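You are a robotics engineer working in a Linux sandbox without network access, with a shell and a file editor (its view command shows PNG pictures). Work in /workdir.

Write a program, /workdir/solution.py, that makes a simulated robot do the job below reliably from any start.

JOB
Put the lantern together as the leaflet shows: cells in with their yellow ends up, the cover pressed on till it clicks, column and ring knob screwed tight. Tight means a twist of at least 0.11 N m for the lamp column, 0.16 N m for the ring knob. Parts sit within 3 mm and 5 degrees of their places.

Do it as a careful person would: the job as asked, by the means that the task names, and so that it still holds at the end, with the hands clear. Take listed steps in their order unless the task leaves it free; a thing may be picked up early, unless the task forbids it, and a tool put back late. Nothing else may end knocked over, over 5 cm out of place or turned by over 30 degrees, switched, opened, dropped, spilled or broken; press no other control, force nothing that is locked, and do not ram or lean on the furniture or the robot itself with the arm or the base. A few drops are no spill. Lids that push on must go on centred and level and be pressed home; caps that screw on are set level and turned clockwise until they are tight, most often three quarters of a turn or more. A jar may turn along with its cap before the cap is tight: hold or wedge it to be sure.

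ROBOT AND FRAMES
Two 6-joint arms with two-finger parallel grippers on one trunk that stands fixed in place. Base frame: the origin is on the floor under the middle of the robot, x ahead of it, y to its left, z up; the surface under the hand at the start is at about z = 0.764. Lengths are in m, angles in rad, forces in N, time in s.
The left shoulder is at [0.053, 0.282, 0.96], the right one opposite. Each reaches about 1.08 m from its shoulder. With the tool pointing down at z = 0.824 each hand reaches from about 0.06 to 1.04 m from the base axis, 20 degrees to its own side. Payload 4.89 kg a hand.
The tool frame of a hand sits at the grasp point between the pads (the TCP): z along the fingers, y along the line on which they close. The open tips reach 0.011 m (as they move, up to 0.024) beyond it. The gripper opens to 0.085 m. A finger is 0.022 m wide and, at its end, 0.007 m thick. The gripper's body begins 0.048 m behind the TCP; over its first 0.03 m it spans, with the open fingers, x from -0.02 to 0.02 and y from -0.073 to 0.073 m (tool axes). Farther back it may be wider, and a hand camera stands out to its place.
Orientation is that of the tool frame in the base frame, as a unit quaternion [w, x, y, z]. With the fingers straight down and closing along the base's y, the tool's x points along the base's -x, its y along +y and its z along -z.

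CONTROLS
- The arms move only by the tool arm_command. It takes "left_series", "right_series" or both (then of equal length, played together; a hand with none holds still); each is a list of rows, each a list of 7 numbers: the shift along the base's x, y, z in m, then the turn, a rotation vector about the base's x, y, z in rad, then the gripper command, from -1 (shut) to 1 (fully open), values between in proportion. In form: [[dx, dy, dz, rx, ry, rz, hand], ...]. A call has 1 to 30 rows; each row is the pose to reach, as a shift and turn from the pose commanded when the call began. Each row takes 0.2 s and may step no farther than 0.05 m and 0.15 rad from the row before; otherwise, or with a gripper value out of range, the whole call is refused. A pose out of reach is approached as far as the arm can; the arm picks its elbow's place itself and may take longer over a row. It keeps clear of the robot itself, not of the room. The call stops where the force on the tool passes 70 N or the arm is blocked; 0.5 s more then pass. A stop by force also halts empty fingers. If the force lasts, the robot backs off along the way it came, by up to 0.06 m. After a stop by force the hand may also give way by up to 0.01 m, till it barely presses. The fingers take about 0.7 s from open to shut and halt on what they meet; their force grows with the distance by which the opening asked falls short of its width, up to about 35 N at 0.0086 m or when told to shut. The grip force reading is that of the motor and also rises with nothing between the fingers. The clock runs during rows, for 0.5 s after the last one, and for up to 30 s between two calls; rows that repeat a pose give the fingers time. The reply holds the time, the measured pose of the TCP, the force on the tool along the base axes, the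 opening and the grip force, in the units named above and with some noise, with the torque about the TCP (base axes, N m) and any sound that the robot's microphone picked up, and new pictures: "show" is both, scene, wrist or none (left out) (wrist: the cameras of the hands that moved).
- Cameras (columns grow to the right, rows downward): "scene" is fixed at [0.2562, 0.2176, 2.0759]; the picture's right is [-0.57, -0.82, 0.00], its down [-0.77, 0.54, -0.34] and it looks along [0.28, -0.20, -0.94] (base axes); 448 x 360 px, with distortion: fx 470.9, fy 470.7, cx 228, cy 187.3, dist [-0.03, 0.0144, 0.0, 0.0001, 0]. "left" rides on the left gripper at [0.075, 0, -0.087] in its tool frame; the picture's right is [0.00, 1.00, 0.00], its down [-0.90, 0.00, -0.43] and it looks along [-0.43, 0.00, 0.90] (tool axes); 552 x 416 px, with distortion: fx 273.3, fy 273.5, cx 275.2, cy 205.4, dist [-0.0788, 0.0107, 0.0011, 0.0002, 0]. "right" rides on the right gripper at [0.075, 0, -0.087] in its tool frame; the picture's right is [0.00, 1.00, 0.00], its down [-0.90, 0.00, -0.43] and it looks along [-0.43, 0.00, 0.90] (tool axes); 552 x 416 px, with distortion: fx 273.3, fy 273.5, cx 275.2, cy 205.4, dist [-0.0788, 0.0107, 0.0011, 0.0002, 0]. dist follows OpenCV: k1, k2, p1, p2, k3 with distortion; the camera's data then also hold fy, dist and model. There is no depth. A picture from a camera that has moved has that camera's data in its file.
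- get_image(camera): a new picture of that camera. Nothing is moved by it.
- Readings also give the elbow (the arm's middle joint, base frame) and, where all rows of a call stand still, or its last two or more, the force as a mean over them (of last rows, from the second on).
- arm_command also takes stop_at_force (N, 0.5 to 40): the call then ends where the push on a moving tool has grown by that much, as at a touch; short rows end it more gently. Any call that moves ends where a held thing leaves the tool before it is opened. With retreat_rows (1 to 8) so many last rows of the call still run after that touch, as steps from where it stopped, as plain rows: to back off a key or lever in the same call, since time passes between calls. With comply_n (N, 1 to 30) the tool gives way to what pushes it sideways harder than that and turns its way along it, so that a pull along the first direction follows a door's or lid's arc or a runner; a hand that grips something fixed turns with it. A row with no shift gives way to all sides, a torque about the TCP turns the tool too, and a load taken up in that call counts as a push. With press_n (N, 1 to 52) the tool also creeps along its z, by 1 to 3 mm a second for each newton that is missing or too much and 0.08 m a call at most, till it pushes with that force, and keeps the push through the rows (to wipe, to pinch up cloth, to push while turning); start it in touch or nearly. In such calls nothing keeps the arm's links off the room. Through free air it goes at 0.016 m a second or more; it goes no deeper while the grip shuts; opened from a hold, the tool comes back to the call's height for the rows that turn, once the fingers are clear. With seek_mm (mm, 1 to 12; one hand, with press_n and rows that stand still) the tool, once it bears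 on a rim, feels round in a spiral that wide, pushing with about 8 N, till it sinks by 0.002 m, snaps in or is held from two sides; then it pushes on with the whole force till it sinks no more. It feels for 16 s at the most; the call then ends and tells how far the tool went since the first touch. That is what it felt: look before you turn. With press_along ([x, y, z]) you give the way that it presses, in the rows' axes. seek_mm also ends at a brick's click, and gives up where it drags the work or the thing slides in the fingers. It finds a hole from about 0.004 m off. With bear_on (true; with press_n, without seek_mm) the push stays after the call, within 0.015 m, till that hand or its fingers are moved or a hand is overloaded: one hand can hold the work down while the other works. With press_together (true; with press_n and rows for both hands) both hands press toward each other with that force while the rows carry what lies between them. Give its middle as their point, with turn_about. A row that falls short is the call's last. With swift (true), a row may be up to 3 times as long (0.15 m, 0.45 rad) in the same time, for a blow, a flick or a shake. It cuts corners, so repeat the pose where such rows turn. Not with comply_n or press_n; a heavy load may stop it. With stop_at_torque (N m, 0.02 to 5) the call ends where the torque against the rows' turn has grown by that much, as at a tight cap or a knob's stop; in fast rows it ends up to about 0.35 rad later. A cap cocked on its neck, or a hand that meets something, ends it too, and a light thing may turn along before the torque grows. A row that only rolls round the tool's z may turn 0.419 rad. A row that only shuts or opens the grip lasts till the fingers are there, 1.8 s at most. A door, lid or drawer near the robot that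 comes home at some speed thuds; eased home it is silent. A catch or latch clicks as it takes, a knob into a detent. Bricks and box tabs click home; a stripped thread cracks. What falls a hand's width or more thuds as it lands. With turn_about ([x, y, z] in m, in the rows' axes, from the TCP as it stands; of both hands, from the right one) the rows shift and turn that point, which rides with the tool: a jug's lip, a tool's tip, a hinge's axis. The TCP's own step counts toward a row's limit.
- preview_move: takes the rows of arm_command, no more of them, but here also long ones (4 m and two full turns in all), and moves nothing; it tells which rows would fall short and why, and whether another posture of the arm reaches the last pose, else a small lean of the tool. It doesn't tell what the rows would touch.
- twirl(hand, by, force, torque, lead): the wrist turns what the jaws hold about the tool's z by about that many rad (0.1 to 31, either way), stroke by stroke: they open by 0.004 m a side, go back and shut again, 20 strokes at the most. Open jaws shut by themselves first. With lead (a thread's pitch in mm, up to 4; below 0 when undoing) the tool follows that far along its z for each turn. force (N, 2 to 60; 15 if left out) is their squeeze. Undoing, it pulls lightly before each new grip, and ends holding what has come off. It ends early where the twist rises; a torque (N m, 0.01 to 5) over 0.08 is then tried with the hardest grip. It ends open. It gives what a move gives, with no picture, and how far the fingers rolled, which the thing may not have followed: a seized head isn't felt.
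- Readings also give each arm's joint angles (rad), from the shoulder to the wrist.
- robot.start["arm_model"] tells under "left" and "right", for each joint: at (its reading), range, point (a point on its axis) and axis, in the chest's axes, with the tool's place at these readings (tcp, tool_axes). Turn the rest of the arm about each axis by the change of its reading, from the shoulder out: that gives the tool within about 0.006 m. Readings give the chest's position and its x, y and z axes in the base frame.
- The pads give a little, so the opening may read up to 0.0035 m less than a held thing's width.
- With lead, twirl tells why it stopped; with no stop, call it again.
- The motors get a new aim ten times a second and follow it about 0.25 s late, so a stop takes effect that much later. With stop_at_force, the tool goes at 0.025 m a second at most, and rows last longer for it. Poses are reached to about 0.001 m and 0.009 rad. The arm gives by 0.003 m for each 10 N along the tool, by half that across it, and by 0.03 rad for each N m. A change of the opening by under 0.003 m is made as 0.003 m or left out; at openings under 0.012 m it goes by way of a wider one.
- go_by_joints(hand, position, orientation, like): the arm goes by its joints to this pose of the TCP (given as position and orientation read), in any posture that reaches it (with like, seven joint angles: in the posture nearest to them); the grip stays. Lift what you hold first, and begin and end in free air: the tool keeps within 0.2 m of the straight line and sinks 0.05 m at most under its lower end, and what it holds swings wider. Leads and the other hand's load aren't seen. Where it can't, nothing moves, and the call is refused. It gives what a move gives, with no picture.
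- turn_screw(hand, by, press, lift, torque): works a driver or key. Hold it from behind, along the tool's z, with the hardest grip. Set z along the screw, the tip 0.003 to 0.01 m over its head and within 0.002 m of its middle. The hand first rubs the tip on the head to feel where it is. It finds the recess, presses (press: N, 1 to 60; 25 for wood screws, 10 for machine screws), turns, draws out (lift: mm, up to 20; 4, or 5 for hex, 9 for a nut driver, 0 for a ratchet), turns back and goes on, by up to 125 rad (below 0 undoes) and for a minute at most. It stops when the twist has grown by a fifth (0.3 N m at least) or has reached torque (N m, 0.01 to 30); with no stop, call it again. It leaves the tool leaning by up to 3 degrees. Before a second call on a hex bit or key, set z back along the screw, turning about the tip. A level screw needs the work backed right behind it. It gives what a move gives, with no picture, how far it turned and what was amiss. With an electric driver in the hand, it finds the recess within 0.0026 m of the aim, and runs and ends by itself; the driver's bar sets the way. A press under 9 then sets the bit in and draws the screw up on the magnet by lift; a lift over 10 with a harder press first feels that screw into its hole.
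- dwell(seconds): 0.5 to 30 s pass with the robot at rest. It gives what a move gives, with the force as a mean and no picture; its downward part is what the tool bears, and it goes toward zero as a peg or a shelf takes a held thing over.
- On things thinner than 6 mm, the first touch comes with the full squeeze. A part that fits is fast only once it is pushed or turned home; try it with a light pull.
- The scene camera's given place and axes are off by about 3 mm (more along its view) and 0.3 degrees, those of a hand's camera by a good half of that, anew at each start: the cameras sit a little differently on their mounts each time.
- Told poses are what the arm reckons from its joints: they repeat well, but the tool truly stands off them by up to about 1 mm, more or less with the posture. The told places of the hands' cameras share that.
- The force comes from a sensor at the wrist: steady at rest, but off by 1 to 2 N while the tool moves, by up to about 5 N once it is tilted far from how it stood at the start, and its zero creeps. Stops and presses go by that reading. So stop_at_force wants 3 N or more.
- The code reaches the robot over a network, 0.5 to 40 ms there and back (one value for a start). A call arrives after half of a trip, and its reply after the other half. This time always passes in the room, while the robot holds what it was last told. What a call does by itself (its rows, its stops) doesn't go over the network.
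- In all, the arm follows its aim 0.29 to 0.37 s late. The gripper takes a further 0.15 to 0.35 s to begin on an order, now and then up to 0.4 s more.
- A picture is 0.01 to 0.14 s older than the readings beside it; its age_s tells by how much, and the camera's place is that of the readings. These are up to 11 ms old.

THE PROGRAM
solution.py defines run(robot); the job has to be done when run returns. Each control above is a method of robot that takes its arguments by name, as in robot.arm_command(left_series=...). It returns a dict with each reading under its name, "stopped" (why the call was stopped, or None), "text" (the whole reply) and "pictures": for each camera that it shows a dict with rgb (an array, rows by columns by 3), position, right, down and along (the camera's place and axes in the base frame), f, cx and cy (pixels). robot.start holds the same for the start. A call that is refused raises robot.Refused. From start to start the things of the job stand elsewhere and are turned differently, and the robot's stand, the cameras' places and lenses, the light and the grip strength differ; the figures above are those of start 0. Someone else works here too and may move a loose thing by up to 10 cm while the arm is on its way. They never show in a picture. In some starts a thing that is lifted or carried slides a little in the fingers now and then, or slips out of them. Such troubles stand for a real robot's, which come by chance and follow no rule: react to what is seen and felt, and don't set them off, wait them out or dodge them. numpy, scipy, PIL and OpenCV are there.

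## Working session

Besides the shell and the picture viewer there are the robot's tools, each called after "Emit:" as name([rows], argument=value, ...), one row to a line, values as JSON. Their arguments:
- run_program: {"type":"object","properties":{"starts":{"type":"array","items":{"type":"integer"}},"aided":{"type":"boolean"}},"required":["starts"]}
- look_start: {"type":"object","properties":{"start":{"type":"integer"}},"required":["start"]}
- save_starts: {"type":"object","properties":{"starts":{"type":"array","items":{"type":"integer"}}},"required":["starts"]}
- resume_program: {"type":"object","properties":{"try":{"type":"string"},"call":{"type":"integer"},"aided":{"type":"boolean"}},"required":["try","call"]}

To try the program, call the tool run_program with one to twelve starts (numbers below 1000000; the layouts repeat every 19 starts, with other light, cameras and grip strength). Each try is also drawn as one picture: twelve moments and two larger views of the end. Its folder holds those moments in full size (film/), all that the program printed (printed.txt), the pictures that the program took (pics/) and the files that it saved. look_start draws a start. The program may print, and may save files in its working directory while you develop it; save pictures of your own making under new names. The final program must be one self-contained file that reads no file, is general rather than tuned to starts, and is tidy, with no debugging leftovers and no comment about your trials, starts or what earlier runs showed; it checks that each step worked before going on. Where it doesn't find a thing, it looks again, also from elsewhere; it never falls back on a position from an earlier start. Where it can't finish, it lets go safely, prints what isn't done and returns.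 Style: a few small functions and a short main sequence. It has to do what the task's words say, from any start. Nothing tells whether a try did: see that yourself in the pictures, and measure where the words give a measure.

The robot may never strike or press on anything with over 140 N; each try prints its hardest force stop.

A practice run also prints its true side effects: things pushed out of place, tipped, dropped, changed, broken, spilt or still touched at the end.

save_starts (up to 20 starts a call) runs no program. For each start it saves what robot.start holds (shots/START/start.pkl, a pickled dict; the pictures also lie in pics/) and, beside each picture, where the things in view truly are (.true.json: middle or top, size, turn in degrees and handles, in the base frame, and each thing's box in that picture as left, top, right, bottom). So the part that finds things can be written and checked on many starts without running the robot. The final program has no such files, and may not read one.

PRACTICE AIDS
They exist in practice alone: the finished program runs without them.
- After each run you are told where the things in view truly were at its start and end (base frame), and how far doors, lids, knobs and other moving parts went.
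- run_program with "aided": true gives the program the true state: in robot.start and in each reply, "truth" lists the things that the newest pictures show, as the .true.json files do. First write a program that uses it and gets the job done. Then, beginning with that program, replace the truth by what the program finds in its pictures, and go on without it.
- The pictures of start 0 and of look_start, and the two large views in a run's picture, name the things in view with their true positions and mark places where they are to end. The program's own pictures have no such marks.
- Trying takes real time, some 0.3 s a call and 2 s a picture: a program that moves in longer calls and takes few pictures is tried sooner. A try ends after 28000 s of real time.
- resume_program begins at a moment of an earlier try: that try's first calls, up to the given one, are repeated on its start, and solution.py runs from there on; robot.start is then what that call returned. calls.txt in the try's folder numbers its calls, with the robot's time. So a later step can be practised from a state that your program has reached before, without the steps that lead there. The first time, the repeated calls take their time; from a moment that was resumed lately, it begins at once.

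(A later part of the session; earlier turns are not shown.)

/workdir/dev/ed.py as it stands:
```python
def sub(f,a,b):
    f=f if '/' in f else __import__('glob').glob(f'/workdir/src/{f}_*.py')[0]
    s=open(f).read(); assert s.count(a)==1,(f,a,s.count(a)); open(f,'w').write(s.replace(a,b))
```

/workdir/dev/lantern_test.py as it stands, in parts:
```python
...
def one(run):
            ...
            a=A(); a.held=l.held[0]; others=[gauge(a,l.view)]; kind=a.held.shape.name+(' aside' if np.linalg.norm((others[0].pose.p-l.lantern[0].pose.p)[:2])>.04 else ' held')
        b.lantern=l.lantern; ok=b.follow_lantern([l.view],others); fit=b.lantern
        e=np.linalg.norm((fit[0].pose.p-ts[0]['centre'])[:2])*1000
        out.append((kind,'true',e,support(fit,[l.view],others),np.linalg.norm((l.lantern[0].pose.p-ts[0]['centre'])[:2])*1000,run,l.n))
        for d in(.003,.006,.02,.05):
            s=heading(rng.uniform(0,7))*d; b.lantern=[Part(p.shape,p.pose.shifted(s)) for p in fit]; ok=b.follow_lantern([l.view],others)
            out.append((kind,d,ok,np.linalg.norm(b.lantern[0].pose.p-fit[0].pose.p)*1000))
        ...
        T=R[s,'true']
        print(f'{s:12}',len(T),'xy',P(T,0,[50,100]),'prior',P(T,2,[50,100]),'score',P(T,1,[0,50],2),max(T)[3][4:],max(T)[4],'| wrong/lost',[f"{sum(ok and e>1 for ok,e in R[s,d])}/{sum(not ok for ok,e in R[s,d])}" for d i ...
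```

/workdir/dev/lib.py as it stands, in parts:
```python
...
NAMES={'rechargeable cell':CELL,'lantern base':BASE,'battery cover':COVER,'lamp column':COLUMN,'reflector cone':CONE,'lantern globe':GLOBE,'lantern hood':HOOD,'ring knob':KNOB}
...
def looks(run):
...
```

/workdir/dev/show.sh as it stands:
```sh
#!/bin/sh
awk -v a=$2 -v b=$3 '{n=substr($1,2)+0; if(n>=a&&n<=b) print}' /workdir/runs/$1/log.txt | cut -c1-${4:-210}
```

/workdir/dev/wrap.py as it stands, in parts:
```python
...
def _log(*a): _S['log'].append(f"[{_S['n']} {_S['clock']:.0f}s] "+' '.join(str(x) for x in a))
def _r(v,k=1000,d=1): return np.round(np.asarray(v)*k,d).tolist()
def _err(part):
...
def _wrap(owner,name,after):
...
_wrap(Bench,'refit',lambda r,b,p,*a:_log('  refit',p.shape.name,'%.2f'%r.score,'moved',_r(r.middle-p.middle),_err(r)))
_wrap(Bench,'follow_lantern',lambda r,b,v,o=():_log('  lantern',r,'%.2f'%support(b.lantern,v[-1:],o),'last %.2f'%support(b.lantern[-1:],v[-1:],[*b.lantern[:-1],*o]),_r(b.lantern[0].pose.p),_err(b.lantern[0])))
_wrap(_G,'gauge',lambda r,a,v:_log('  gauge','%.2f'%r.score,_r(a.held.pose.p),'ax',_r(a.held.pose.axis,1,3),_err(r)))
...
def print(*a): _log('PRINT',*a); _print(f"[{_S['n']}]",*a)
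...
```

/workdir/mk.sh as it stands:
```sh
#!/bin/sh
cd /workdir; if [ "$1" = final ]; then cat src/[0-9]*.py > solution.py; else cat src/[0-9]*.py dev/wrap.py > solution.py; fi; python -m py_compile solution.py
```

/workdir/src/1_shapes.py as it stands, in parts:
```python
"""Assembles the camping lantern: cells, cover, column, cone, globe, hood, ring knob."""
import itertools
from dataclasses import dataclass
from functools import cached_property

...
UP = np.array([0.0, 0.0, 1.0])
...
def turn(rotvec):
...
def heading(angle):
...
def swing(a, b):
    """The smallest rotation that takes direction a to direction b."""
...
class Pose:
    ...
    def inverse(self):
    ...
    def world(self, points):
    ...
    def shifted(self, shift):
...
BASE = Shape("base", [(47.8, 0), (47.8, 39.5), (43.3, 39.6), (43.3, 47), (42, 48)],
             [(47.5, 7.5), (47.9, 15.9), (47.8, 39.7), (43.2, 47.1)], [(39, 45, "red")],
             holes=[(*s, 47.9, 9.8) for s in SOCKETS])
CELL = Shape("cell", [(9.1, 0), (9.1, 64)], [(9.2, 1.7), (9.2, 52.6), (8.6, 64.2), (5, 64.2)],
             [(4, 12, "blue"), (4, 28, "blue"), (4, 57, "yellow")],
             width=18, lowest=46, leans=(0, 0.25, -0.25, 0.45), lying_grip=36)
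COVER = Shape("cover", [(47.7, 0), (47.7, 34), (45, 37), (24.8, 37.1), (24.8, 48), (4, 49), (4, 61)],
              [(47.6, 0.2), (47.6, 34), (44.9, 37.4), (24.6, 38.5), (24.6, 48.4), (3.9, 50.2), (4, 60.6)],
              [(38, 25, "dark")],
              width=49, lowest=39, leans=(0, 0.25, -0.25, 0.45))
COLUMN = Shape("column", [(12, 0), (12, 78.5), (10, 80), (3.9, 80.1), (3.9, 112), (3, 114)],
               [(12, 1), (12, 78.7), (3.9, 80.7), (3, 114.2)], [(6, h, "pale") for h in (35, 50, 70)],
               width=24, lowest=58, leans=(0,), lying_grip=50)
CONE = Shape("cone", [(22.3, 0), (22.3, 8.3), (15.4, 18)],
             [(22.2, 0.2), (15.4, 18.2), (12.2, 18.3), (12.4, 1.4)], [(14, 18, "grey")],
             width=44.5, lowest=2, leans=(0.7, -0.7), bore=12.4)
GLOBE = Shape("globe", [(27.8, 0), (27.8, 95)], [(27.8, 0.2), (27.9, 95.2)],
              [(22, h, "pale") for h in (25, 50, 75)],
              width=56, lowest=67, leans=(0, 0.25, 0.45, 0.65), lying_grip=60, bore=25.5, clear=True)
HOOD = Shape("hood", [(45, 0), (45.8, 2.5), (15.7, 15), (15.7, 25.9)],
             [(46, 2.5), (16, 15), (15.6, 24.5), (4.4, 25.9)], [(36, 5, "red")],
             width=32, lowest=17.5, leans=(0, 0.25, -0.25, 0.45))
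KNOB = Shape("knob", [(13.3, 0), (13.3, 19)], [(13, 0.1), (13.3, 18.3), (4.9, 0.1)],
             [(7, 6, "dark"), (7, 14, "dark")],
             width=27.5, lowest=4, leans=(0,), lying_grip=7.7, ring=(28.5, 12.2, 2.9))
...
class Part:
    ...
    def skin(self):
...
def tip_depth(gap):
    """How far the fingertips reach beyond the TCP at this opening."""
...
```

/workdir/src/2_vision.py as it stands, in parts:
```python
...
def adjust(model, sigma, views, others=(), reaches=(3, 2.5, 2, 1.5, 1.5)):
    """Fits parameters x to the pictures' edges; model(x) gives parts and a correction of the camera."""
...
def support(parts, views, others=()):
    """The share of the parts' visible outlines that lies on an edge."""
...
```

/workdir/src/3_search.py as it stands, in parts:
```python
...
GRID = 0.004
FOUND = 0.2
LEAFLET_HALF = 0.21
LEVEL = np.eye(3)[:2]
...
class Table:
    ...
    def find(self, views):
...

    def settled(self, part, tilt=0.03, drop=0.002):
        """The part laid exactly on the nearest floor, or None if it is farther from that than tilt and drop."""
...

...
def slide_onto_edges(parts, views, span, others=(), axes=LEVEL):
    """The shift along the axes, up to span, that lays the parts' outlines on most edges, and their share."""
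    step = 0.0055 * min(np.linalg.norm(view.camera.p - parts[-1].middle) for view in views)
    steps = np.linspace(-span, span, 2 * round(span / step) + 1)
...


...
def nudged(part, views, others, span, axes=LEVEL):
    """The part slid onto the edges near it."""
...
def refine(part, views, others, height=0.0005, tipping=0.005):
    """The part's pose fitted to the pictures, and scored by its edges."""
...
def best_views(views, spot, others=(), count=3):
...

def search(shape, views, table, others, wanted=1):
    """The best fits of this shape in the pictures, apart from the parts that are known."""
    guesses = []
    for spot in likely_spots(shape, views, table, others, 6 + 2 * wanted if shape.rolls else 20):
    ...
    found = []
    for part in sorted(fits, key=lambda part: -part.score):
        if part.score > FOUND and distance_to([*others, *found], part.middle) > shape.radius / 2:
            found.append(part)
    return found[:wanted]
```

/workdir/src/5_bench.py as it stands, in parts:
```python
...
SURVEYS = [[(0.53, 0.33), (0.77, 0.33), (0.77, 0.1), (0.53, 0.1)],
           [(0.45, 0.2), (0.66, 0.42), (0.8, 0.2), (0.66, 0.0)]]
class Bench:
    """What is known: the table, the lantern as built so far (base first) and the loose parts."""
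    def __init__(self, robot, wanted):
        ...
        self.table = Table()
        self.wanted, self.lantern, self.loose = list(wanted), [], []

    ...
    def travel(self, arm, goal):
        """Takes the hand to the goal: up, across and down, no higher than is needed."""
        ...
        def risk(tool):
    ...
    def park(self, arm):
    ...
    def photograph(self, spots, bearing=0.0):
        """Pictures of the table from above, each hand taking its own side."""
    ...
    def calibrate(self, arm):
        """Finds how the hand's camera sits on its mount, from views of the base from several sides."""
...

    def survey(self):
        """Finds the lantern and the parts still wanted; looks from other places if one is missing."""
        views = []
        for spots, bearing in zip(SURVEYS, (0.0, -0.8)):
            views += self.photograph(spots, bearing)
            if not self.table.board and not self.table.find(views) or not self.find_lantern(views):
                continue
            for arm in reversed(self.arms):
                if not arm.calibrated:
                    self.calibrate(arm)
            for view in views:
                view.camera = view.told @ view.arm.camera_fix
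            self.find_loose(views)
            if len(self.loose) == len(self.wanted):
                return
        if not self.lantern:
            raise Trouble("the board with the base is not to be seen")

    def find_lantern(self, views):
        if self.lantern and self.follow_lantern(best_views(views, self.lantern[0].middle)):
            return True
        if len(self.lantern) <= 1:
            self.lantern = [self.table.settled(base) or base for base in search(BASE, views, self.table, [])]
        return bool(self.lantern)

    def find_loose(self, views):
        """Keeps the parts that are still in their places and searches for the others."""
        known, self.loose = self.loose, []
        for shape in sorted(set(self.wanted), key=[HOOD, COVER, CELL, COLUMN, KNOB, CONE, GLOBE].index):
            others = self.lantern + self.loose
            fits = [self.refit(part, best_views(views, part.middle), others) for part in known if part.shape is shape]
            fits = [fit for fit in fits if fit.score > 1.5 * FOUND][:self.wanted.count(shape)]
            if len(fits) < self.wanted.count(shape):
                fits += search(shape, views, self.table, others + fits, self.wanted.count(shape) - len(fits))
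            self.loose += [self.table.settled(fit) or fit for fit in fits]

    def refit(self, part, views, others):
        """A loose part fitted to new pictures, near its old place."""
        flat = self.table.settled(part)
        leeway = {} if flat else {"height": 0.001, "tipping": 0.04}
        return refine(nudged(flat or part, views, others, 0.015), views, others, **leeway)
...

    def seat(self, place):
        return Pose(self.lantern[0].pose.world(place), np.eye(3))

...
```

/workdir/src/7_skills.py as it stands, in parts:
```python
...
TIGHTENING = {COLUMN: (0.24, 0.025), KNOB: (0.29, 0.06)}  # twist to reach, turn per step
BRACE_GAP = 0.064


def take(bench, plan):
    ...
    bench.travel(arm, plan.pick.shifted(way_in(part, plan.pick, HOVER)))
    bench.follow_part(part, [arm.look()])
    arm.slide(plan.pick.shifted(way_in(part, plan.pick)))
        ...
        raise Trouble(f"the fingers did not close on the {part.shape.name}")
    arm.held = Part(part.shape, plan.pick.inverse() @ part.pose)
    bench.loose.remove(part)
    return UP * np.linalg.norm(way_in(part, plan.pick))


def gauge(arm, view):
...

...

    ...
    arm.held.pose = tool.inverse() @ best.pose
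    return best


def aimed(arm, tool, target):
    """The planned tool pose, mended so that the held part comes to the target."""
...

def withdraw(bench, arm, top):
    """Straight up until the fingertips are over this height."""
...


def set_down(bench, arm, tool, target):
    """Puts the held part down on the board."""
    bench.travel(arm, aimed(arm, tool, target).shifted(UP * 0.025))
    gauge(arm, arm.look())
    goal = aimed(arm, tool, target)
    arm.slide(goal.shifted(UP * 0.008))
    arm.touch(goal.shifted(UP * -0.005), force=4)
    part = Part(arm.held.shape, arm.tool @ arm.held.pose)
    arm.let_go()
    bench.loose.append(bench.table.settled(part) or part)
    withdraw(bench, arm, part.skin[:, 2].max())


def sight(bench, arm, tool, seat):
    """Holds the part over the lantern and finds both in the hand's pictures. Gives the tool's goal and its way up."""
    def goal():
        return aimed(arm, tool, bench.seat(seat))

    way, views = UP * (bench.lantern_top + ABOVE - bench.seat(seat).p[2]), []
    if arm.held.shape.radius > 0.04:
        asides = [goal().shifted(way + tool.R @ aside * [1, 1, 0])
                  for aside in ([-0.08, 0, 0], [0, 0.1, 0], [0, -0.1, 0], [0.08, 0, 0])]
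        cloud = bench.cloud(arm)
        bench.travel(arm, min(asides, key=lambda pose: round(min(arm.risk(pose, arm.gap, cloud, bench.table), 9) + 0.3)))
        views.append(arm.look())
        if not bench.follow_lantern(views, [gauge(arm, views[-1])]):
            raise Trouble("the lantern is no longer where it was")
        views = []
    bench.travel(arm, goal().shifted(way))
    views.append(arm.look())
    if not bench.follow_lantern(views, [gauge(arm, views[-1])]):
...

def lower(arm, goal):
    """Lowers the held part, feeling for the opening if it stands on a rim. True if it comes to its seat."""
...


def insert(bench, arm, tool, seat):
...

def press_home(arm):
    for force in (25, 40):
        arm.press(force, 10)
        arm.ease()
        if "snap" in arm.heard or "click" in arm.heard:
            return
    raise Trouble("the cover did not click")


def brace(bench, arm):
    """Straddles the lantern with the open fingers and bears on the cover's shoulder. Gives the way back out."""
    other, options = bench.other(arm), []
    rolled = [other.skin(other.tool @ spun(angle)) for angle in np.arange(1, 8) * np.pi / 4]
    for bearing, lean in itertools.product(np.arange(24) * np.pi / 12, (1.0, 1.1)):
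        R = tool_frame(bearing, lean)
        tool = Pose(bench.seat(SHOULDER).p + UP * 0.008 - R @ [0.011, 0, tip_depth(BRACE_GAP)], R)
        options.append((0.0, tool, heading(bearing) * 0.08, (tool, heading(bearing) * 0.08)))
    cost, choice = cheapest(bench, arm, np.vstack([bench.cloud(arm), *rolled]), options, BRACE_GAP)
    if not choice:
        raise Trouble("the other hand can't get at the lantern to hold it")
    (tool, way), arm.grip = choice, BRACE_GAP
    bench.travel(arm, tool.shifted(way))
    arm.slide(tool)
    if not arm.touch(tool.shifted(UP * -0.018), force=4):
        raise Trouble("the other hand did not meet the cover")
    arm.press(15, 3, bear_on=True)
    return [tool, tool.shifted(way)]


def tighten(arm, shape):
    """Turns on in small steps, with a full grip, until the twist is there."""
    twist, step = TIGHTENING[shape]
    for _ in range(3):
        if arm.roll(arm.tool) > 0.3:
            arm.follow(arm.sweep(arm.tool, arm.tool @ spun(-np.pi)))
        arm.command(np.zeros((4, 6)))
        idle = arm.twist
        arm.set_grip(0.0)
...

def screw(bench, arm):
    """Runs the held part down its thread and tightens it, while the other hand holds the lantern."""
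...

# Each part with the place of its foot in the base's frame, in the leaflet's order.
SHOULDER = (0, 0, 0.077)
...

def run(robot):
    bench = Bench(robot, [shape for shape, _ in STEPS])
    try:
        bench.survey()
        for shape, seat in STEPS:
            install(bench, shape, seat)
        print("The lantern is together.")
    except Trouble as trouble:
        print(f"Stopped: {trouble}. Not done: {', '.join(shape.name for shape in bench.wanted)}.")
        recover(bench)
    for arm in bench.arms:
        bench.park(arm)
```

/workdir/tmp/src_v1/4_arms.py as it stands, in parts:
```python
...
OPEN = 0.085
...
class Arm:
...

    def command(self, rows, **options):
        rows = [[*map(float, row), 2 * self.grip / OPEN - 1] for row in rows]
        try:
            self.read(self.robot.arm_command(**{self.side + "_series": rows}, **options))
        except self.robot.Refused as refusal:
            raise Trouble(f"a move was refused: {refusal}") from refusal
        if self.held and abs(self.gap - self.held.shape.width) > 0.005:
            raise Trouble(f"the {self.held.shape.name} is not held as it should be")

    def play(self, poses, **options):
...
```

```bash
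cd /workdir; export OMP_NUM_THREADS=1; python - <<'E'
import sys; sys.path.insert(0,'dev')
from lib import *
for run in ['016_start13','017_start1','017_start9','017_start10']:
    last={}
    for n,l in looks(run).items():
        for t in l.truth:
            if t['name'] in('rechargeable cell',): continue
            k=t['name']; c=np.array(t['centre'])
            if k in last and np.linalg.norm(c-last[k][0])>0.02 and c[2]<.84 and last[k][0][2]<.84 and not l.held: print(run,n,k,np.round(last[k][0],3),last[k][1:],'->',np.round(c,3),t['yaw'],t['tilt'])
            last[k]=(c,t['yaw'],t['tilt'])
E
cat dev/survey_test.py dev/close_test.py
```

```text
# replays every first pass of a survey of the logged runs, searching afresh
import sys; sys.path.insert(0,'/workdir/dev')
from lib import *
ORDER=[HOOD, COVER, CELL, COLUMN, KNOB, CONE, GLOBE]
def surveys(L):
    ls=list(L.values()); k=0
    while k<len(ls):
        g=ls[k:k+8]
        if len(g)==8 and all(abs(l.p[2]-1.06)<.003 and l.gap>.08 for l in g): yield g,ls[min(k+8,len(ls)-1)]; k+=8
        else: k+=1
def one(run):
    L=looks(run); last=list(L.values()); fix={s:[l.fix for l in last if l.side==s][-1] for s in('left','right')}; table=Table(); out=[]
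    for g,nxt in surveys(L):
        t0=time.process_time()
        for l in g: l.fix=fix[l.side]
        views=[l.view for l in g]
        if not table.board: table.find(views); lantern=[l for l in last if l.loose][0].lantern
        else: lantern=nxt.lantern
        T=[]
        for l in g:
            for t in l.truth:
                if t['name'] in NAMES and not any(u['name']==t['name'] and np.linalg.norm(np.subtract(u['centre'],t['centre']))<.005 for u in T): T.append(t)
        T=[t for t in T if np.linalg.norm((t['centre']-lantern[0].pose.p)[:2])>.04]
        known=list(lantern); row=[]
        for s in ORDER:
            ts=[t for t in T if NAMES[t['name']] is s]
            if not ts: continue
            fs=search(s,views,table,known,len(ts)+1); ru=fs[len(ts):]; fs=fs[:len(ts)]; known+=fs
            row+=['!!MISS '+s.name]*(len(ts)-len(fs))
            for f in fs:
                t=min(ts,key=lambda t:np.linalg.norm(t['centre']-f.middle)); e=(f.middle-t['centre'])*1000
                tilt=np.degrees(np.arccos(min(1,f.pose.axis[2]))); bad=np.linalg.norm(e)>4 or abs(tilt-t['tilt'])>3
                row.append(f"{s.name[:4]} {f.score:.2f}"+(f" !!{np.round(e).tolist()} {tilt:.0f}/{t['tilt']}" if bad else ''))
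            if ru: row.append('(%.2f)'%ru[0].score)
        out.append(f"{run[4:]}@{g[0].n} {time.process_time()-t0:.0f}s "+' '.join(row))
        for l in g: del l.view
    return '\n'.join(out)
if __name__=='__main__':
    from multiprocessing import Pool
    cv2.setNumThreads(1)
    with Pool(2) as p:
        for r in p.imap(one,[r for r in sorted(os.listdir('/workdir/runs')) if any(r.startswith(a) for a in sys.argv[1:])]): print(r,flush=True)
import sys; sys.path.insert(0,'/workdir/dev')
from survey_test import *
from collections import defaultdict
def one(run):
    L=looks(run); ls=list(L.values()); b=Bench.__new__(Bench); b.table=Table(); rng=np.random.default_rng(0); out=[]
    b.table.find([l.view for l in ls[:8]])
    for l in ls:
        if l.held or l.gap>.08: continue
        c=[p for p in l.loose if np.linalg.norm(p.middle-l.p)<.16 and abs(l.tool.local(p.middle)[1])<.025 and abs(l.gap-p.shape.width-.02)<.002 and l.true(p.shape)]
        if not c: continue
        p=min(c,key=lambda p:np.linalg.norm(p.middle-l.p)); t=min(l.true(p.shape),key=lambda t:np.linalg.norm(t['centre']-p.middle))
        if np.linalg.norm(t['centre']-p.middle)>.005: continue
        if t['tilt'] in(0,90): p=b.table.settled(p,.2,.006) or p
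        others=[o for o in l.lantern+l.loose if np.linalg.norm(o.middle-p.middle)>.01]
        f=b.refit(p,[l.view],others); out.append((p.shape.name,'true',f.score,np.linalg.norm((f.middle-t['centre'])[:2])*1000,run,l.n))
        for d in(.005,.012,.02,.04):
            g=b.refit(Part(p.shape,p.pose.shifted(heading(rng.uniform(0,7))*d)),[l.view],others); e=np.linalg.norm(g.middle-f.middle)*1000
            out.append((p.shape.name,'wrong' if e>2 else 'back',g.score,e,run,l.n,d))
        del l.view
    return out
if __name__=='__main__':
    from multiprocessing import Pool
    cv2.setNumThreads(1); R=defaultdict(list)
    with Pool(2) as p:
        for r in p.imap(one,[r for r in sorted(os.listdir('/workdir/runs')) if any(r.startswith(a) for a in sys.argv[1:])]):
            for x in r: R[x[:2]].append(x[2:])
    for s in SH:
        if R[s,'true']:
            T,W=R[s,'true'],R[s,'wrong']
            print(s,len(T),'true',np.round(np.percentile([x[0] for x in T],[0,5,50]),2),'err',np.round(np.percentile([x[1] for x in T],[50,95,100]),1),'wrong',len(W),'of near',sum(x[-1]==.005 for x in W),[(round(float(x[0]),2),round(x[1])) for x in sorted(W)[-4:]],min(T)[2:])Traceback (most recent call last):
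  File "<stdin>", line 10, in <module>
KeyError: 'yaw'
```

```bash
cd /workdir; export OMP_NUM_THREADS=1; python - <<'E'
import sys; sys.path.insert(0,'dev')
from lib import *
for run in ['016_start13','017_start1','017_start9','017_start10']:
    last={}
    for n,l in looks(run).items():
        for t in l.truth:
            if t['name'] not in NAMES or t['name']=='rechargeable cell': continue
            k=t['name']; c=np.array(t['centre'])
            if k in last and np.linalg.norm(c-last[k][0])>0.02 and c[2]<.84 and last[k][0][2]<.84 and not l.held: print(run,n,k,np.round(last[k][0],3),last[k][1:],'->',np.round(c,3),t['yaw'],t['tilt'])
            last[k]=(c,t['yaw'],t['tilt'])
E
```

```text
016_start13 232 ring knob [ 0.659 -0.109  0.811] (-29.0, 90) -> [ 0.66  -0.108  0.786] -30.0 90
016_start13 251 ring knob [ 0.659 -0.108  0.819] (46.0, 4) -> [ 0.658 -0.109  0.794] 47.0 0
016_start13 253 ring knob [ 0.658 -0.109  0.794] (47.0, 0) -> [ 0.674 -0.164  0.794] 47.0 0
017_start1 174 reflector cone [ 0.675 -0.08   0.781] (-90.0, 0) -> [ 0.709 -0.11   0.781] -89.0 0
017_start1 179 reflector cone [ 0.709 -0.11   0.781] (-89.0, 0) -> [ 0.741 -0.139  0.781] -91.0 0
017_start1 322 ring knob [ 0.693 -0.07   0.817] (90.0, 5) -> [ 0.692 -0.071  0.794] 89.0 0
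017_start9 212 ring knob [ 0.908 -0.008  0.786] (134.0, 90) -> [0.877 0.045 0.786] 27.0 90
017_start10 210 lantern globe [ 0.614 -0.233  0.817] (-90.0, 16) -> [ 0.551 -0.208  0.792] -113.0 90
017_start10 301 ring knob [ 0.675 -0.089  0.82 ] (150.0, 1) -> [ 0.675 -0.089  0.794] 150.0 0
```

```bash
cd /workdir; export OMP_NUM_THREADS=1; cp -r src tmp/src_v2a; python - <<'E'
import sys; sys.path.insert(0,'dev')
from ed import sub
# ---- search
sub('3','''def search(shape, views, table, others, wanted=1):
    """The best fits of this shape in the pictures, apart from the parts that are known."""
''','''def search(shape, views, table, others, wanted=1, known=()):
    """The best fits of this shape in the pictures, apart from the other parts; known fits compete with new ones."""
''')
sub('3',"sorted(fits, key=lambda part: -part.score):","sorted([*known, *fits], key=lambda part: -part.score):")
sub('3','''    return found[:wanted]

''','''    return found[:wanted]


def placed(stack, x):
    """A stack of parts shifted by x[:3] and turned by x[3] about the axis of the lowest."""
    foot = stack[0].pose
    move = Pose(foot.p + x[:3], turn(UP * x[3]) @ foot.R) @ foot.inverse()
    return [Part(part.shape, move @ part.pose) for part in stack]


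def fit_stack(stack, views, others=()):
    """The score and the fit of a stack near its place; it is taken to have slid only if that fits clearly better."""
    fits = []
    for shift in (np.zeros(3), slide_onto_edges(stack, views, 0.008, others)[0]):
        start = placed(stack, np.r_[shift, 0])
        fit = placed(start, adjust(lambda x: (placed(start, x), None), [0.003, 0.003, 0.0001, 0.1], views, others))
        fits.append((support(fit, views, others) - 6 * np.linalg.norm(fit[0].pose.p - stack[0].pose.p), fit))
    return max(fits, key=lambda fit: fit[0])


def relocated(stack, views):
    """The stack moved to where it fits best within a hand's length, and then turned."""
    shifts = [(x, y, 0, 0) for x, y in itertools.product(np.linspace(-0.1, 0.1, 11), repeat=2)]
    for moves, span in ((shifts, 0.011), ([(0, 0, 0, yaw) for yaw in np.arange(48) * np.pi / 24], 0.003)):
        tries = [placed(stack, np.array(move)) for move in moves]
        slides = [slide_onto_edges(there, best_views(views, there[0].middle, count=2), span) for there in tries]
        best = np.argmax([share for _, share in slides])
        stack = placed(tries[best], np.r_[slides[best][0], 0])
    return stack

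''')
sub('3',"step = 0.0055 * min(np.linalg.norm(view.camera.p - parts[-1].middle) for view in views)","step = 0.0055 * min((np.linalg.norm(view.camera.p - parts[-1].middle) for view in views), default=1.0)")
sub('3',"def settled(self, part, tilt=0.03, drop=0.002):","def settled(self, part, tilt=0.03, drop=0.002):")
# ---- bench
s=open('src/5_bench.py').read()
a=s.index('    def survey(self):'); b=s.index('    def seat(self, place):')
s=s[:a]+'''    def survey(self):
        """Finds the lantern and the parts still wanted; looks from other places if one is missing or faint."""
        views = []
        for spots, bearing in zip(SURVEYS, (0.0, -0.8)):
            views += self.photograph(spots, bearing)
            seen = (self.table.board or self.table.find(views)) and self.find_lantern(views)
            if not seen:
                continue
            for arm in reversed(self.arms):
                if not arm.calibrated:
                    self.calibrate(arm)
            for view in views:
                view.camera = view.told @ view.arm.camera_fix
            self.find_loose(views)
            if sum(part.score > (SEEN if part.shape.clear else SURE) for part in self.loose) == len(self.wanted):
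                break
        if not seen:
            raise Trouble("the board with the base is not to be seen")

    def find_lantern(self, views):
        if len(self.lantern) > 1:
            guesses = [self.lantern, relocated(self.lantern, views)]
        else:
            guesses = [[self.table.settled(base, 0.2, 0.006) or base] for base in search(BASE, views, self.table, [])]
        fits = [fit_stack(guess, best_views(views, guess[0].middle)) for guess in guesses]
        score, fit = max(fits, key=lambda fit: fit[0], default=(0.0, None))
        if score > SEEN:
            self.lantern = fit
        return score > SEEN

    def find_loose(self, views):
        known, self.loose = self.loose, []
        for shape in sorted(set(self.wanted), key=[HOOD, COVER, CELL, COLUMN, KNOB, CONE, GLOBE].index):
            others = self.lantern + self.loose
            fits = [self.refit(part, best_views(views, part.middle, others), others)
                    for part in known if part.shape is shape]
            fits = search(shape, views, self.table, others, self.wanted.count(shape), fits)
            self.loose += [self.table.settled(fit) or fit for fit in fits]

    def refit(self, part, views, others):
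        """A loose part fitted to new pictures, near its old place."""
        flat = self.table.settled(part)
        leeway = {} if flat else {"height": 0.001, "tipping": 0.04}
        return refine(nudged(flat or part, views, others, 0.015), views, others, **leeway)

    def follow_part(self, part, view):
        """Updates a loose part from a close picture."""
        fit = self.refit(part, [view], [other for other in self.lantern + self.loose if other is not part])
        if fit.score < SEEN:
            raise Trouble(f"the {part.shape.name} is no longer where it was")
        part.pose = fit.pose

    def follow_lantern(self, view, others=()):
        """Updates the lantern from a close picture."""
        score, fit = fit_stack(self.lantern, [view], others)
        if score < SEEN:
            raise Trouble("the lantern is no longer where it was")
        self.lantern = fit

'''+s[b:]
open('src/5_bench.py','w').write(s)
sub('3',"FOUND = 0.2\n","FOUND, SEEN, SURE = 0.2, 0.25, 0.36  # shares of an outline that has to lie on edges\n")
s=open('dev/lantern_test.py').read()
s=s.replace("b.lantern=l.lantern; ok=b.follow_lantern([l.view],others); fit=b.lantern","sc,fit=fit_stack(l.lantern,[l.view],others)").replace("e,support(fit,[l.view],others),","e,sc,")
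s=s.replace("b.lantern=[Part(p.shape,p.pose.shifted(s)) for p in fit]; ok=b.follow_lantern([l.view],others)","sc,b.lantern=fit_stack([Part(p.shape,p.pose.shifted(s)) for p in fit],[l.view],others); ok=sc>SEEN")
s=s.replace("        for d in(.003,.006,.02,.05):\n            s=","""        if not l.held:
            f2=[Part(sh,Pose(fit[0].pose.world(pl),np.eye(3))) for sh,pl in STEPS[len(fit)-1:len(fit)]]
            out.append((kind,'last',support(fit[-1:],[l.view],fit[:-1]),support(f2,[l.view],fit) if f2 else 0))
        for d in(.003,.006,.02,.05):
            s=""")
s=s.replace("for d in(.003,.006,.02,.05)])","for d in(.003,.006,.02,.05)],*([P(R[s,'last'],0,[0,50],2),'next',P(R[s,'last'],1,[50,100],2)] if R[s,'last'] else []))")
open('dev/lantern_test.py','w').write(s)
E
time python dev/lantern_test.py 016 017; python dev/gauge_test.py 016 017
```

```text
cell held    30 xy [0.9, 1.9] prior [0.8, 1.9] score [0.6, 0.64] start3 123 | wrong/lost ['0/0', '0/0', '0/30', '0/30']
cell on      30 xy [0.8, 1.9] prior [0.8, 2.3] score [0.55, 0.63] start3 91 | wrong/lost ['0/0', '0/0', '0/30', '0/30'] [0.36, 0.52] next [0.18, 0.23]
column held  10 xy [0.7, 1.4] prior [0.8, 1.0] score [0.4, 0.48] start8 152 | wrong/lost ['0/0', '0/0', '0/10', '0/10']
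column on    10 xy [0.8, 1.1] prior [2.2, 5.7] score [0.43, 0.53] start10 179 | wrong/lost ['0/0', '0/0', '0/10', '0/10'] [0.57, 0.69] next [0.24, 0.33]
cone held    12 xy [1.0, 1.6] prior [0.9, 1.2] score [0.52, 0.59] start10 192 | wrong/lost ['0/0', '0/0', '0/12', '0/12']
cone on      8 xy [1.0, 1.5] prior [0.9, 1.5] score [0.48, 0.54] start10 197 | wrong/lost ['1/0', '1/1', '0/8', '0/8'] [0.34, 0.39] next [0.15, 0.24]
cover aside  10 xy [0.7, 1.9] prior [0.8, 1.7] score [0.47, 0.61] start3 141 | wrong/lost ['0/0', '0/0', '0/10', '5/5']
cover held   10 xy [0.5, 1.9] prior [0.8, 1.9] score [0.55, 0.62] start3 145 | wrong/lost ['0/0', '0/1', '8/2', '0/10']
cover on     10 xy [0.8, 1.0] prior [0.5, 1.4] score [0.51, 0.55] start7 151 | wrong/lost ['0/0', '0/0', '0/10', '0/10'] [0.52, 0.58] next [0.07, 0.12]
globe held   8 xy [0.7, 1.7] prior [0.9, 1.5] score [0.4, 0.45] start9 179 | wrong/lost ['0/0', '0/0', '0/8', '0/8']
globe on     8 xy [0.7, 1.5] prior [0.5, 1.7] score [0.46, 0.5] start9 184 | wrong/lost ['0/0', '0/0', '0/8', '0/8'] [0.64, 0.71] next [0.11, 0.13]
hood aside   8 xy [0.8, 1.1] prior [0.7, 1.5] score [0.39, 0.5] start8 222 | wrong/lost ['0/0', '0/0', '0/8', '0/8']
hood held    8 xy [0.8, 1.0] prior [0.8, 1.6] score [0.37, 0.43] start10 274 | wrong/lost ['3/0', '1/5', '0/8', '2/6']
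hood on      8 xy [1.1, 1.5] prior [1.3, 2.8] score [0.39, 0.48] start9 206 | wrong/lost ['0/0', '0/0', '0/8', '0/8'] [0.48, 0.63] next [0.1, 0.14]
knob held    7 xy [0.9, 1.5] prior [0.9, 1.5] score [0.41, 0.47] start10 310 | wrong/lost ['0/0', '0/0', '0/7', '0/7']
knob on      7 xy [0.9, 1.3] prior [0.8, 1.6] score [0.41, 0.43] start6 280 | wrong/lost ['0/0', '0/0', '0/7', '0/7'] [0.16, 0.23] next [0.0, 0.0]
cell    30 xy [0.8, 2.2] z [0.6, 2.5] tilt [0.4, 1.0] score [0.48, 0.68] start10 67 | slid xy [0.1, 0.2, 0.3, 6.2] tilt [0.2, 0.4]
cell/   5 xy [0.6, 2.5] z [0.4, 1.8] tilt [0.4, 1.1] score [0.58, 0.65] start0 71 | slid xy [0.1, 0.3, 0.6, 1.1] tilt [0.1, 0.3]
column  10 xy [0.7, 2.0] z [0.4, 0.8] tilt [0.5, 0.7] score [0.51, 0.65] start9 126 | slid xy [0.1, 0.2, 1.0, 1.4] tilt [0.1, 1.1]
cone/   10 xy [0.8, 1.1] z [0.4, 0.9] tilt [0.5, 0.9] score [0.49, 0.66] start13 168 | slid xy [0.1, 0.3, 0.5, 0.7] tilt [0.1, 0.4]
cover   10 xy [0.8, 1.2] z [0.4, 1.2] tilt [0.4, 0.7] score [0.43, 0.49] start10 132 | slid xy [0.0, 0.0, 0.1, 0.1] tilt [0.1, 0.2]
globe   7 xy [0.6, 1.3] z [0.2, 1.0] tilt [0.2, 0.4] score [0.42, 0.51] start8 205 | slid xy [0.0, 0.1, 0.1, 0.1] tilt [0.0, 0.1]
globe/  2 xy [1.0, 1.1] z [0.1, 0.2] tilt [0.3, 0.6] score [0.39, 0.43] start13 183 | slid xy [0.1, 0.4, 2.5, 3.0] tilt [0.2, 1.4]
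hood    8 xy [0.3, 1.0] z [0.5, 1.2] tilt [0.4, 0.6] score [0.65, 0.71] start8 222 | slid xy [0.0, 0.0, 0.0, 0.1] tilt [0.0, 0.2]
knob    7 xy [1.4, 2.2] z [0.2, 2.8] tilt [1.1, 5.2] score [0.24, 0.52] start13 284 | slid xy [0.4, 0.9, 10.1, 11.6] tilt [0.8, 6.0]
knob/   8 xy [1.2, 3.7] z [0.9, 1.8] tilt [1.7, 4.3] score [0.3, 0.47] start1 313 | slid xy [0.3, 0.9, 1.6, 2.2] tilt [0.4, 1.8]
real	1m15.770s
user	2m26.592s
sys	0m2.294s
```

```bash
cd /workdir; grep -h twirl runs/017_start3/log.txt | cut -c1-420; grep -h -i "heard" runs/017_start*/log.txt | sed 's/.*\(heard[^]]*\).*/\1/' | sort | uniq -c; grep -h "left the\|leaves\|slip" runs/017_start*/log.txt | cut -c1-330; dev/show.sh 017_start3 150 215 330
```

```text
[174 300s]     twirl r {'hand': 'right', 'by': 12, 'force': 15, 'torque': 0.2, 'lead': 1.25} p [733.9, 19.3, 945.3] F [0.2, 0.2, 0.2] gap 0.0352  ['fingers rolled: 12.008', 'strokes: 5']
[175 346s]     twirl r {'hand': 'right', 'by': 12, 'force': 15, 'torque': 0.2, 'lead': 1.25} p [733.6, 18.5, 945.0] F [-1.6, -0.2, 0.3] gap 0.0355 STOP ['fingers rolled: 6.964', 'strokes: 5', 'stopped: the twist at the wrist rose to the torque asked for'] 0.0 0.27
[283 566s]     twirl r {'hand': 'right', 'by': 12, 'force': 15, 'torque': 0.2, 'lead': 1.25} p [733.8, 19.3, 994.4] F [-0.9, -0.3, 1.3] gap 0.042  ['fingers rolled: 12.008', 'strokes: 6']
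[284 605s]     twirl r {'hand': 'right', 'by': 12, 'force': 15, 'torque': 0.2, 'lead': 1.25} p [733.8, 19.8, 994.6] F [0.2, 0.0, 0.7] gap 0.0424 STOP ['fingers rolled: 7.243', 'strokes: 5', 'stopped: the twist at the wrist rose to the torque asked for'] 0.0 0.13 0.17 0.15 0.18 0.19 0.15 0.18 0.19 0.18 0.21 0.23 0.23 0.26 0.27 0.26 0.26 0.27 0.24 0.25 0.32
      8 heard: snap'
[277 526s]     arm_command r {} p [933.0, -139.9, 836.5] F [0.5, -0.6, -2.1] gap 0.0 STOP ['stopped in row 1 (right hand): the held thing left the tool; the commanded pose is now the measured one']
[205 410s]     arm_command r {} p [603.2, -233.0, 903.2] F [-0.4, 0.0, -0.2] gap 0.0 STOP ['stopped in row 1 (right hand): the held thing left the tool; the commanded pose is now the measured one']
[167 347s]     arm_command r {'stop_at_force': 5} p [618.8, 69.0, 937.6] F [-0.2, -2.1, 3.3] gap 0.0273 STOP ['stopped in row 8 (right hand): the held thing left the tool; the commanded pose is now the measured one']
[153 223s]   lantern True 0.57 last 0.60 [734.4, 18.3, 773.0] err [0.4, -0.7, 1.0] tilt 0.0/0
[153 223s] plan column ('right', 0.42, 'direct', 'hand', [0.0, 0.0, 82.3])
[157 233s]   refit column 0.69 moved [0.0, -0.1, 0.1] err [-0.2, -0.3, 0.1] tilt 0.0/0
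[159 235s]   refit column 0.73 moved [0.3, 0.3, -0.0] err [0.1, 0.1, 0.1] tilt 0.1/0
[160 238s]     arm_command r {'stop_at_force': 6} p [813.1, -120.3, 853.9] F [-0.5, 1.1, 0.3] gap 0.0441  []
[166 245s]   gauge 0.63 [0.3, 0.1, 82.2] ax [-0.008, -0.002, -1.0] err [-0.2, -0.0, 0.2] tilt 0.6/0
[166 245s]   lantern True 0.44 last 0.43 [733.8, 19.4, 773.0] err [-0.2, 0.4, 1.0] tilt 0.0/0
[166 245s]   goal [733.5, 19.2, 944.2]
[168 247s]     arm_command r {'stop_at_force': 5} p [734.0, 19.0, 947.0] F [0.0, 0.6, 1.9] gap 0.0236 STOP []
[172 257s]     arm_command l {'stop_at_force': 4} p [722.7, 22.5, 868.1] F [-4.9, -0.5, 3.4] gap 0.064 STOP []
[173 258s]     arm_command l {'press_n': 15, 'press_along': [0, 0, -1], 'bear_on': True} p [722.5, 22.5, 867.9] F [-5.1, -0.2, 14.5] gap 0.064  []
[174 300s]     twirl r {'hand': 'right', 'by': 12, 'force': 15, 'torque': 0.2, 'lead': 1.25} p [733.9, 19.3, 945.3] F [0.2, 0.2, 0.2] gap 0.0352  ['fingers rolled: 12.008', 'strokes: 5']
[175 346s]     twirl r {'hand': 'right', 'by': 12, 'force': 15, 'torque': 0.2, 'lead': 1.25} p [733.6, 18.5, 945.0] F [-1.6, -0.2, 0.3] gap 0.0355 STOP ['fingers rolled: 6.964', 'strokes: 5', 'stopped: the twist at the wrist rose to the torque asked for'] 0.0 0.27
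[186 357s]   lantern True 0.54 last 0.71 [734.1, 18.5, 773.0] err [0.1, -0.5, 1.0] tilt 0.0/0
[186 357s] plan cone ('right', 2.49, 'direct', 'hand', [9.9, -0.0, 25.7])
[192 373s]   refit cone 0.46 moved [-0.1, -0.0, -0.0] err [-0.3, -0.1, -0.0] tilt 0.0/0
[194 374s]   refit cone 0.31 moved [-0.4, 0.5, 0.2] err [-0.7, 0.4, 0.2] tilt 0.0/0
[195 376s]     arm_command r {'stop_at_force': 6} p [734.3, -87.2, 798.1] F [0.5, 1.3, 1.4] gap 0.0644  []
[202 391s]   gauge 0.50 [9.0, -0.2, 25.8] ax [-0.646, 0.002, -0.763] err [0.8, 0.2, 0.5] tilt 0.1/1
[202 391s]   lantern True 0.58 last 0.60 [733.7, 18.8, 773.0] err [-0.3, -0.2, 1.0] tilt 0.0/0
[202 391s]   goal [723.9, 18.9, 887.5]
[204 398s]     arm_command r {'stop_at_force': 5} p [724.4, 19.1, 887.1] F [-1.1, 1.1, 1.6] gap 0.0441 STOP []
[207 401s]   lantern True 0.49 last 0.36 [733.0, 19.1, 772.9] err [-0.0, 0.1, 0.9] tilt 0.0/0
[207 401s] plan globe ('right', 0.62, 'direct', 'hand', [-0.0, 0.0, 87.0])
[209 404s]   refit globe 0.35 moved [-0.3, -0.1, 0.2] err [-0.2, -0.2, 0.7] tilt 0.1/0
[211 405s]   refit globe 0.36 moved [0.3, 0.3, 0.0] err [0.2, 0.1, 0.7] tilt 0.1/0
[212 407s]     arm_command r {'stop_at_force': 6} p [610.0, -153.9, 858.8] F [-0.6, 0.1, 1.2] gap 0.0756  []
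```

```bash
cd /workdir; export OMP_NUM_THREADS=1; python - <<'E'
import sys; sys.path.insert(0,'dev')
from ed import sub
sub('1',"import itertools\n","import itertools\nfrom contextlib import contextmanager\n")
sub('4','''    def command(self, rows, **options):
        rows = [[*map(float, row), 2 * self.grip / OPEN - 1] for row in rows]
        try:
            self.read(self.robot.arm_command(**{self.side + "_series": rows}, **options))
        except self.robot.Refused as refusal:
            raise Trouble(f"a move was refused: {refusal}") from refusal
        if self.held and abs(self.gap - self.held.shape.width) > 0.005:
            raise Trouble(f"the {self.held.shape.name} is not held as it should be")
''','''    def call(self, control, **arguments):
        """Runs one of the robot's controls, and checks that a held part has stayed in the fingers."""
        gap, held = self.gap, self.held
        try:
            self.read(control(**arguments))
        except self.robot.Refused as refusal:
            raise Trouble(f"a move was refused: {refusal}") from refusal
        if held and ("left the tool" in self.text or self.gap < 0.003):
            self.held = None
            raise Trouble(f"the {held.shape.name} slipped out of the fingers")
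        if held and abs(self.gap - gap) > 0.004:
            raise Trouble(f"the {held.shape.name} turned in the fingers")

    def command(self, rows, **options):
        rows = [[*map(float, row), 2 * self.grip / OPEN - 1] for row in rows]
        self.call(self.robot.arm_command, **{self.side + "_series": rows}, **options)
''')
s=open('src/7_skills.py').read()
s=s.replace("bench.follow_part(part, [arm.look()])","bench.follow_part(part, arm.look())")
s=s.replace("    arm.held = Part(part.shape, plan.pick.inverse() @ part.pose)\n","    arm.held, arm.heard = Part(part.shape, plan.pick.inverse() @ part.pose), \"\"\n")
a=s.index('def set_down('); b=s.index('def lower(')
s=s[:a]+'''def set_down(bench, arm, tool, target):
    """Puts the held part down, by touch."""
    bench.travel(arm, aimed(arm, tool, target).shifted(UP * 0.025))
    gauge(arm, arm.look())
    goal = aimed(arm, tool, target)
    arm.slide(goal.shifted(UP * 0.02))
    arm.touch(goal.shifted(UP * -0.015), force=4)
    part = Part(arm.held.shape, arm.tool @ arm.held.pose)
    arm.let_go()
    bench.loose.append(bench.table.settled(part, 0.2, 0.006) or part)
    withdraw(arm, part.skin[:, 2].max())


def sight(bench, arm, tool, seat):
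    """Holds the part over the lantern and finds both in a picture; a wide part is first held beside it."""
    offsets = [UP * (bench.lantern_top + ABOVE - bench.seat(seat).p[2])]
    if arm.held.shape.radius > 0.04:
        goal, cloud = aimed(arm, tool, bench.seat(seat)), bench.cloud(arm)
        asides = [offsets[0] + tool.R @ aside * [1, 1, 0]
                  for aside in ([-0.08, 0, 0], [0, 0.1, 0], [0, -0.1, 0], [0.08, 0, 0])]
        risks = [min(arm.risk(goal.shifted(aside), arm.gap, cloud, bench.table), 9) for aside in asides]
        offsets.insert(0, asides[np.argmin(np.round(np.add(risks, 0.3)))])
    for offset in offsets:
        bench.travel(arm, aimed(arm, tool, bench.seat(seat)).shifted(offset))
        view = arm.look()
        bench.follow_lantern(view, [gauge(arm, view)])
    return aimed(arm, tool, bench.seat(seat)), offsets[-1]


'''+s[b:]
s=s.replace("def withdraw(bench, arm, top):","def withdraw(arm, top):")
a=s.index('def press_home('); b=s.index('def tighten(')
s=s[:a]+'''def press_home(arm):
    for force in (25, 40):
        arm.press(force, 10)
        arm.ease()
        if "snap" in arm.heard or "click" in arm.heard:
            return
    arm.let_go()
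    raise Trouble("the cover did not click")


@contextmanager
def braced(bench, arm):
    """Holds the lantern still: the open fingers straddle it and bear on the cover's shoulder."""
    other, options = bench.other(arm), []
    rolled = [other.skin(other.tool @ spun(angle)) for angle in np.arange(1, 8) * np.pi / 4]
    for bearing, lean in itertools.product(np.arange(24) * np.pi / 12, (1.0, 1.1)):
        R = tool_frame(bearing, lean)
        tool = Pose(bench.seat(SHOULDER).p + UP * 0.008 - R @ [0.011, 0, tip_depth(BRACE_GAP)], R)
        options.append((0.0, tool, heading(bearing) * 0.08, (tool, heading(bearing) * 0.08)))
    choice = cheapest(bench, arm, np.vstack([bench.cloud(arm), *rolled]), options, BRACE_GAP)[1]
    if not choice:
        raise Trouble("the other hand can't get at the lantern to hold it")
    (tool, way), arm.grip = choice, BRACE_GAP
    bench.travel(arm, tool.shifted(way))
    try:
        arm.slide(tool)
        if not arm.touch(tool.shifted(UP * -0.018), force=4):
            raise Trouble("the other hand did not meet the cover")
        arm.press(15, 3, bear_on=True)
        yield
    finally:
        arm.ease()
        arm.slide(tool)
        arm.slide(tool.shifted(way))


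'''+s[b:]
a=s.index('def screw('); b=s.index('# Each part with the place')
s=s[:a]+'''def screw(bench, arm, seat):
    """Takes a fresh, centred grip, runs the part down its thread and tightens it."""
    shape = arm.held.shape
    with braced(bench, bench.other(arm)):
        arm.let_go()
        centre = bench.seat(seat).p + UP * (THREAD_PLAY + standing_grasp(shape, 0).p[2])
        arm.slide(Pose(centre, swing(arm.tool.axis, -UP) @ arm.tool.R))
        for _ in range(3):
            arm.call(arm.robot.twirl, hand=arm.side, by=12, force=15, torque=0.2, lead=1.25)
            if "twist" in arm.text:
                return tighten(arm, shape)
    raise Trouble(f"the {shape.name} turns without taking the thread")


def fasten(bench, arm, seat):
    """Makes the seated part fast, lets go and checks that it is there."""
    shape = arm.held.shape
    if shape is COVER:
        press_home(arm)
    if shape in TIGHTENING:
        screw(bench, arm, seat)
    else:
        arm.let_go()
    withdraw(arm, max(bench.lantern_top, bench.seat(seat).p[2] + shape.length) + 0.01)
    view = arm.look()
    bench.follow_lantern(view, [Part(shape, bench.seat(seat))])
    fits = [Part(shape, bench.seat(seat) @ spun(angle)) for angle in np.arange(12) * np.pi / 12]
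    if max(support([fit], [view], bench.lantern) for fit in fits) < FOUND:
        raise Trouble(f"the {shape.name} is not seen on the lantern")
    bench.lantern.append(fits[0])
    bench.wanted.remove(shape)


def carry(bench, shape, seat):
    """One carry of a part of this shape; True if that has put it on the lantern. After trouble it is put back."""
    def off_seat(part):
        return np.linalg.norm(part.pose.p - bench.seat(seat).p)

    parts = sorted((part for part in bench.loose if part.shape is shape), key=lambda part: (part.lying, off_seat(part)))
    plans = (plan_carry(bench, part, bench.seat(seat)) for part in parts)
    plan, direct = next((choice for choice in plans if choice[0]), (None, False))
    if not plan:
        raise Trouble(f"no {shape.name} is found that can be taken")
    arm, way_up = plan.arm, take(bench, plan)
    try:
        if not direct or off_seat(plan.part) > 0.007 or not lower(arm, aimed(arm, arm.tool, bench.seat(seat))):
            arm.slide(arm.tool.shifted(way_up))
            if not direct:
                set_down(bench, arm, plan.tool, plan.target)
                return False
            insert(bench, arm, plan.tool, seat)
        fasten(bench, arm, seat)
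        return True
    finally:
        if arm.held:
            set_down(bench, arm, plan.pick, plan.part.pose)


def clear_hands(bench):
    """Lets down what is still held, opens the fingers and lifts the hands."""
    for arm in bench.arms:
        if arm.held:
            arm.held = None
            arm.touch(arm.tool.shifted(UP * -0.25))
        if arm.grip == 0:
            arm.set_grip(arm.gap + APPROACH)
        if arm.tool.p[2] < 0.95:
            arm.play(between(arm.tool, arm.tool.shifted(UP * 0.04)))


def install(bench, shape, seat):
    """Brings one part to its seat, by way of other places if need be; after trouble it looks again."""
    for _ in range(TRIES):
        try:
            if not bench.surveyed:
                bench.survey()
            if any(carry(bench, shape, seat) for _ in range(4)):
                return True
        except Trouble as trouble:
            print(f"Trouble with the {shape.name}: {trouble}.")
            clear_hands(bench)
            bench.surveyed = False
            if bench.lantern:
                bench.loose.insert(0, Part(shape, bench.seat(seat)))
    return False


'''+s[b:]
a=s.index('def run(robot):')
s=s[:a]+'''def run(robot):
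    bench = Bench(robot, [shape for shape, _ in STEPS])
    try:
        for shape, seat in STEPS:
            if not install(bench, shape, seat):
                break
        for arm in bench.arms:
            bench.park(arm)
    except Trouble as trouble:
        print(f"The hands could not be taken clear: {trouble}.")
    missing = ", ".join(shape.name for shape in bench.wanted)
    print(f"Not on the lantern: {missing}." if missing else "The lantern is together.")
'''
s=s.replace("BRACE_GAP = 0.064\n","BRACE_GAP = 0.064\nTRIES = 5\n")
s=s.replace("    return best\n\n\n","    return best\n\n\n")
open('src/7_skills.py','w').write(s)
sub('5',"self.wanted, self.lantern, self.loose = list(wanted), [], []","self.wanted, self.lantern, self.loose, self.surveyed = list(wanted), [], [], False")
sub('5','''            raise Trouble("the board with the base is not to be seen")
''','''            raise Trouble("the board with the base is not to be seen")
        self.surveyed = True
''')
sub('dev/wrap.py',"""_wrap(Bench,'follow_lantern',lambda r,b,v,o=():_log('  lantern',r,'%.2f'%support(b.lantern,v[-1:],o),'last %.2f'%support(b.lantern[-1:],v[-1:],[*b.lantern[:-1],*o]),_r(b.lantern[0].pose.p),_err(b.lantern[0])))""",
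"""_wrap(_G,'fit_stack',lambda r,s,v,o=():_log('  lantern','%.2f'%r[0],'last %.2f'%max([support([Part(p.shape,p.pose@spun(a*np.pi/12))],v,r[1]) for p in o for a in range(12)],default=0),_r(r[1][0].pose.p),_err(r[1][0])))""")
E
./mk.sh; sed -n 1,75p src/7_skills.py | grep -n -A3 "return best"
```

```text
48:    return best
49-
50-
51-def aimed(arm, tool, target):
```

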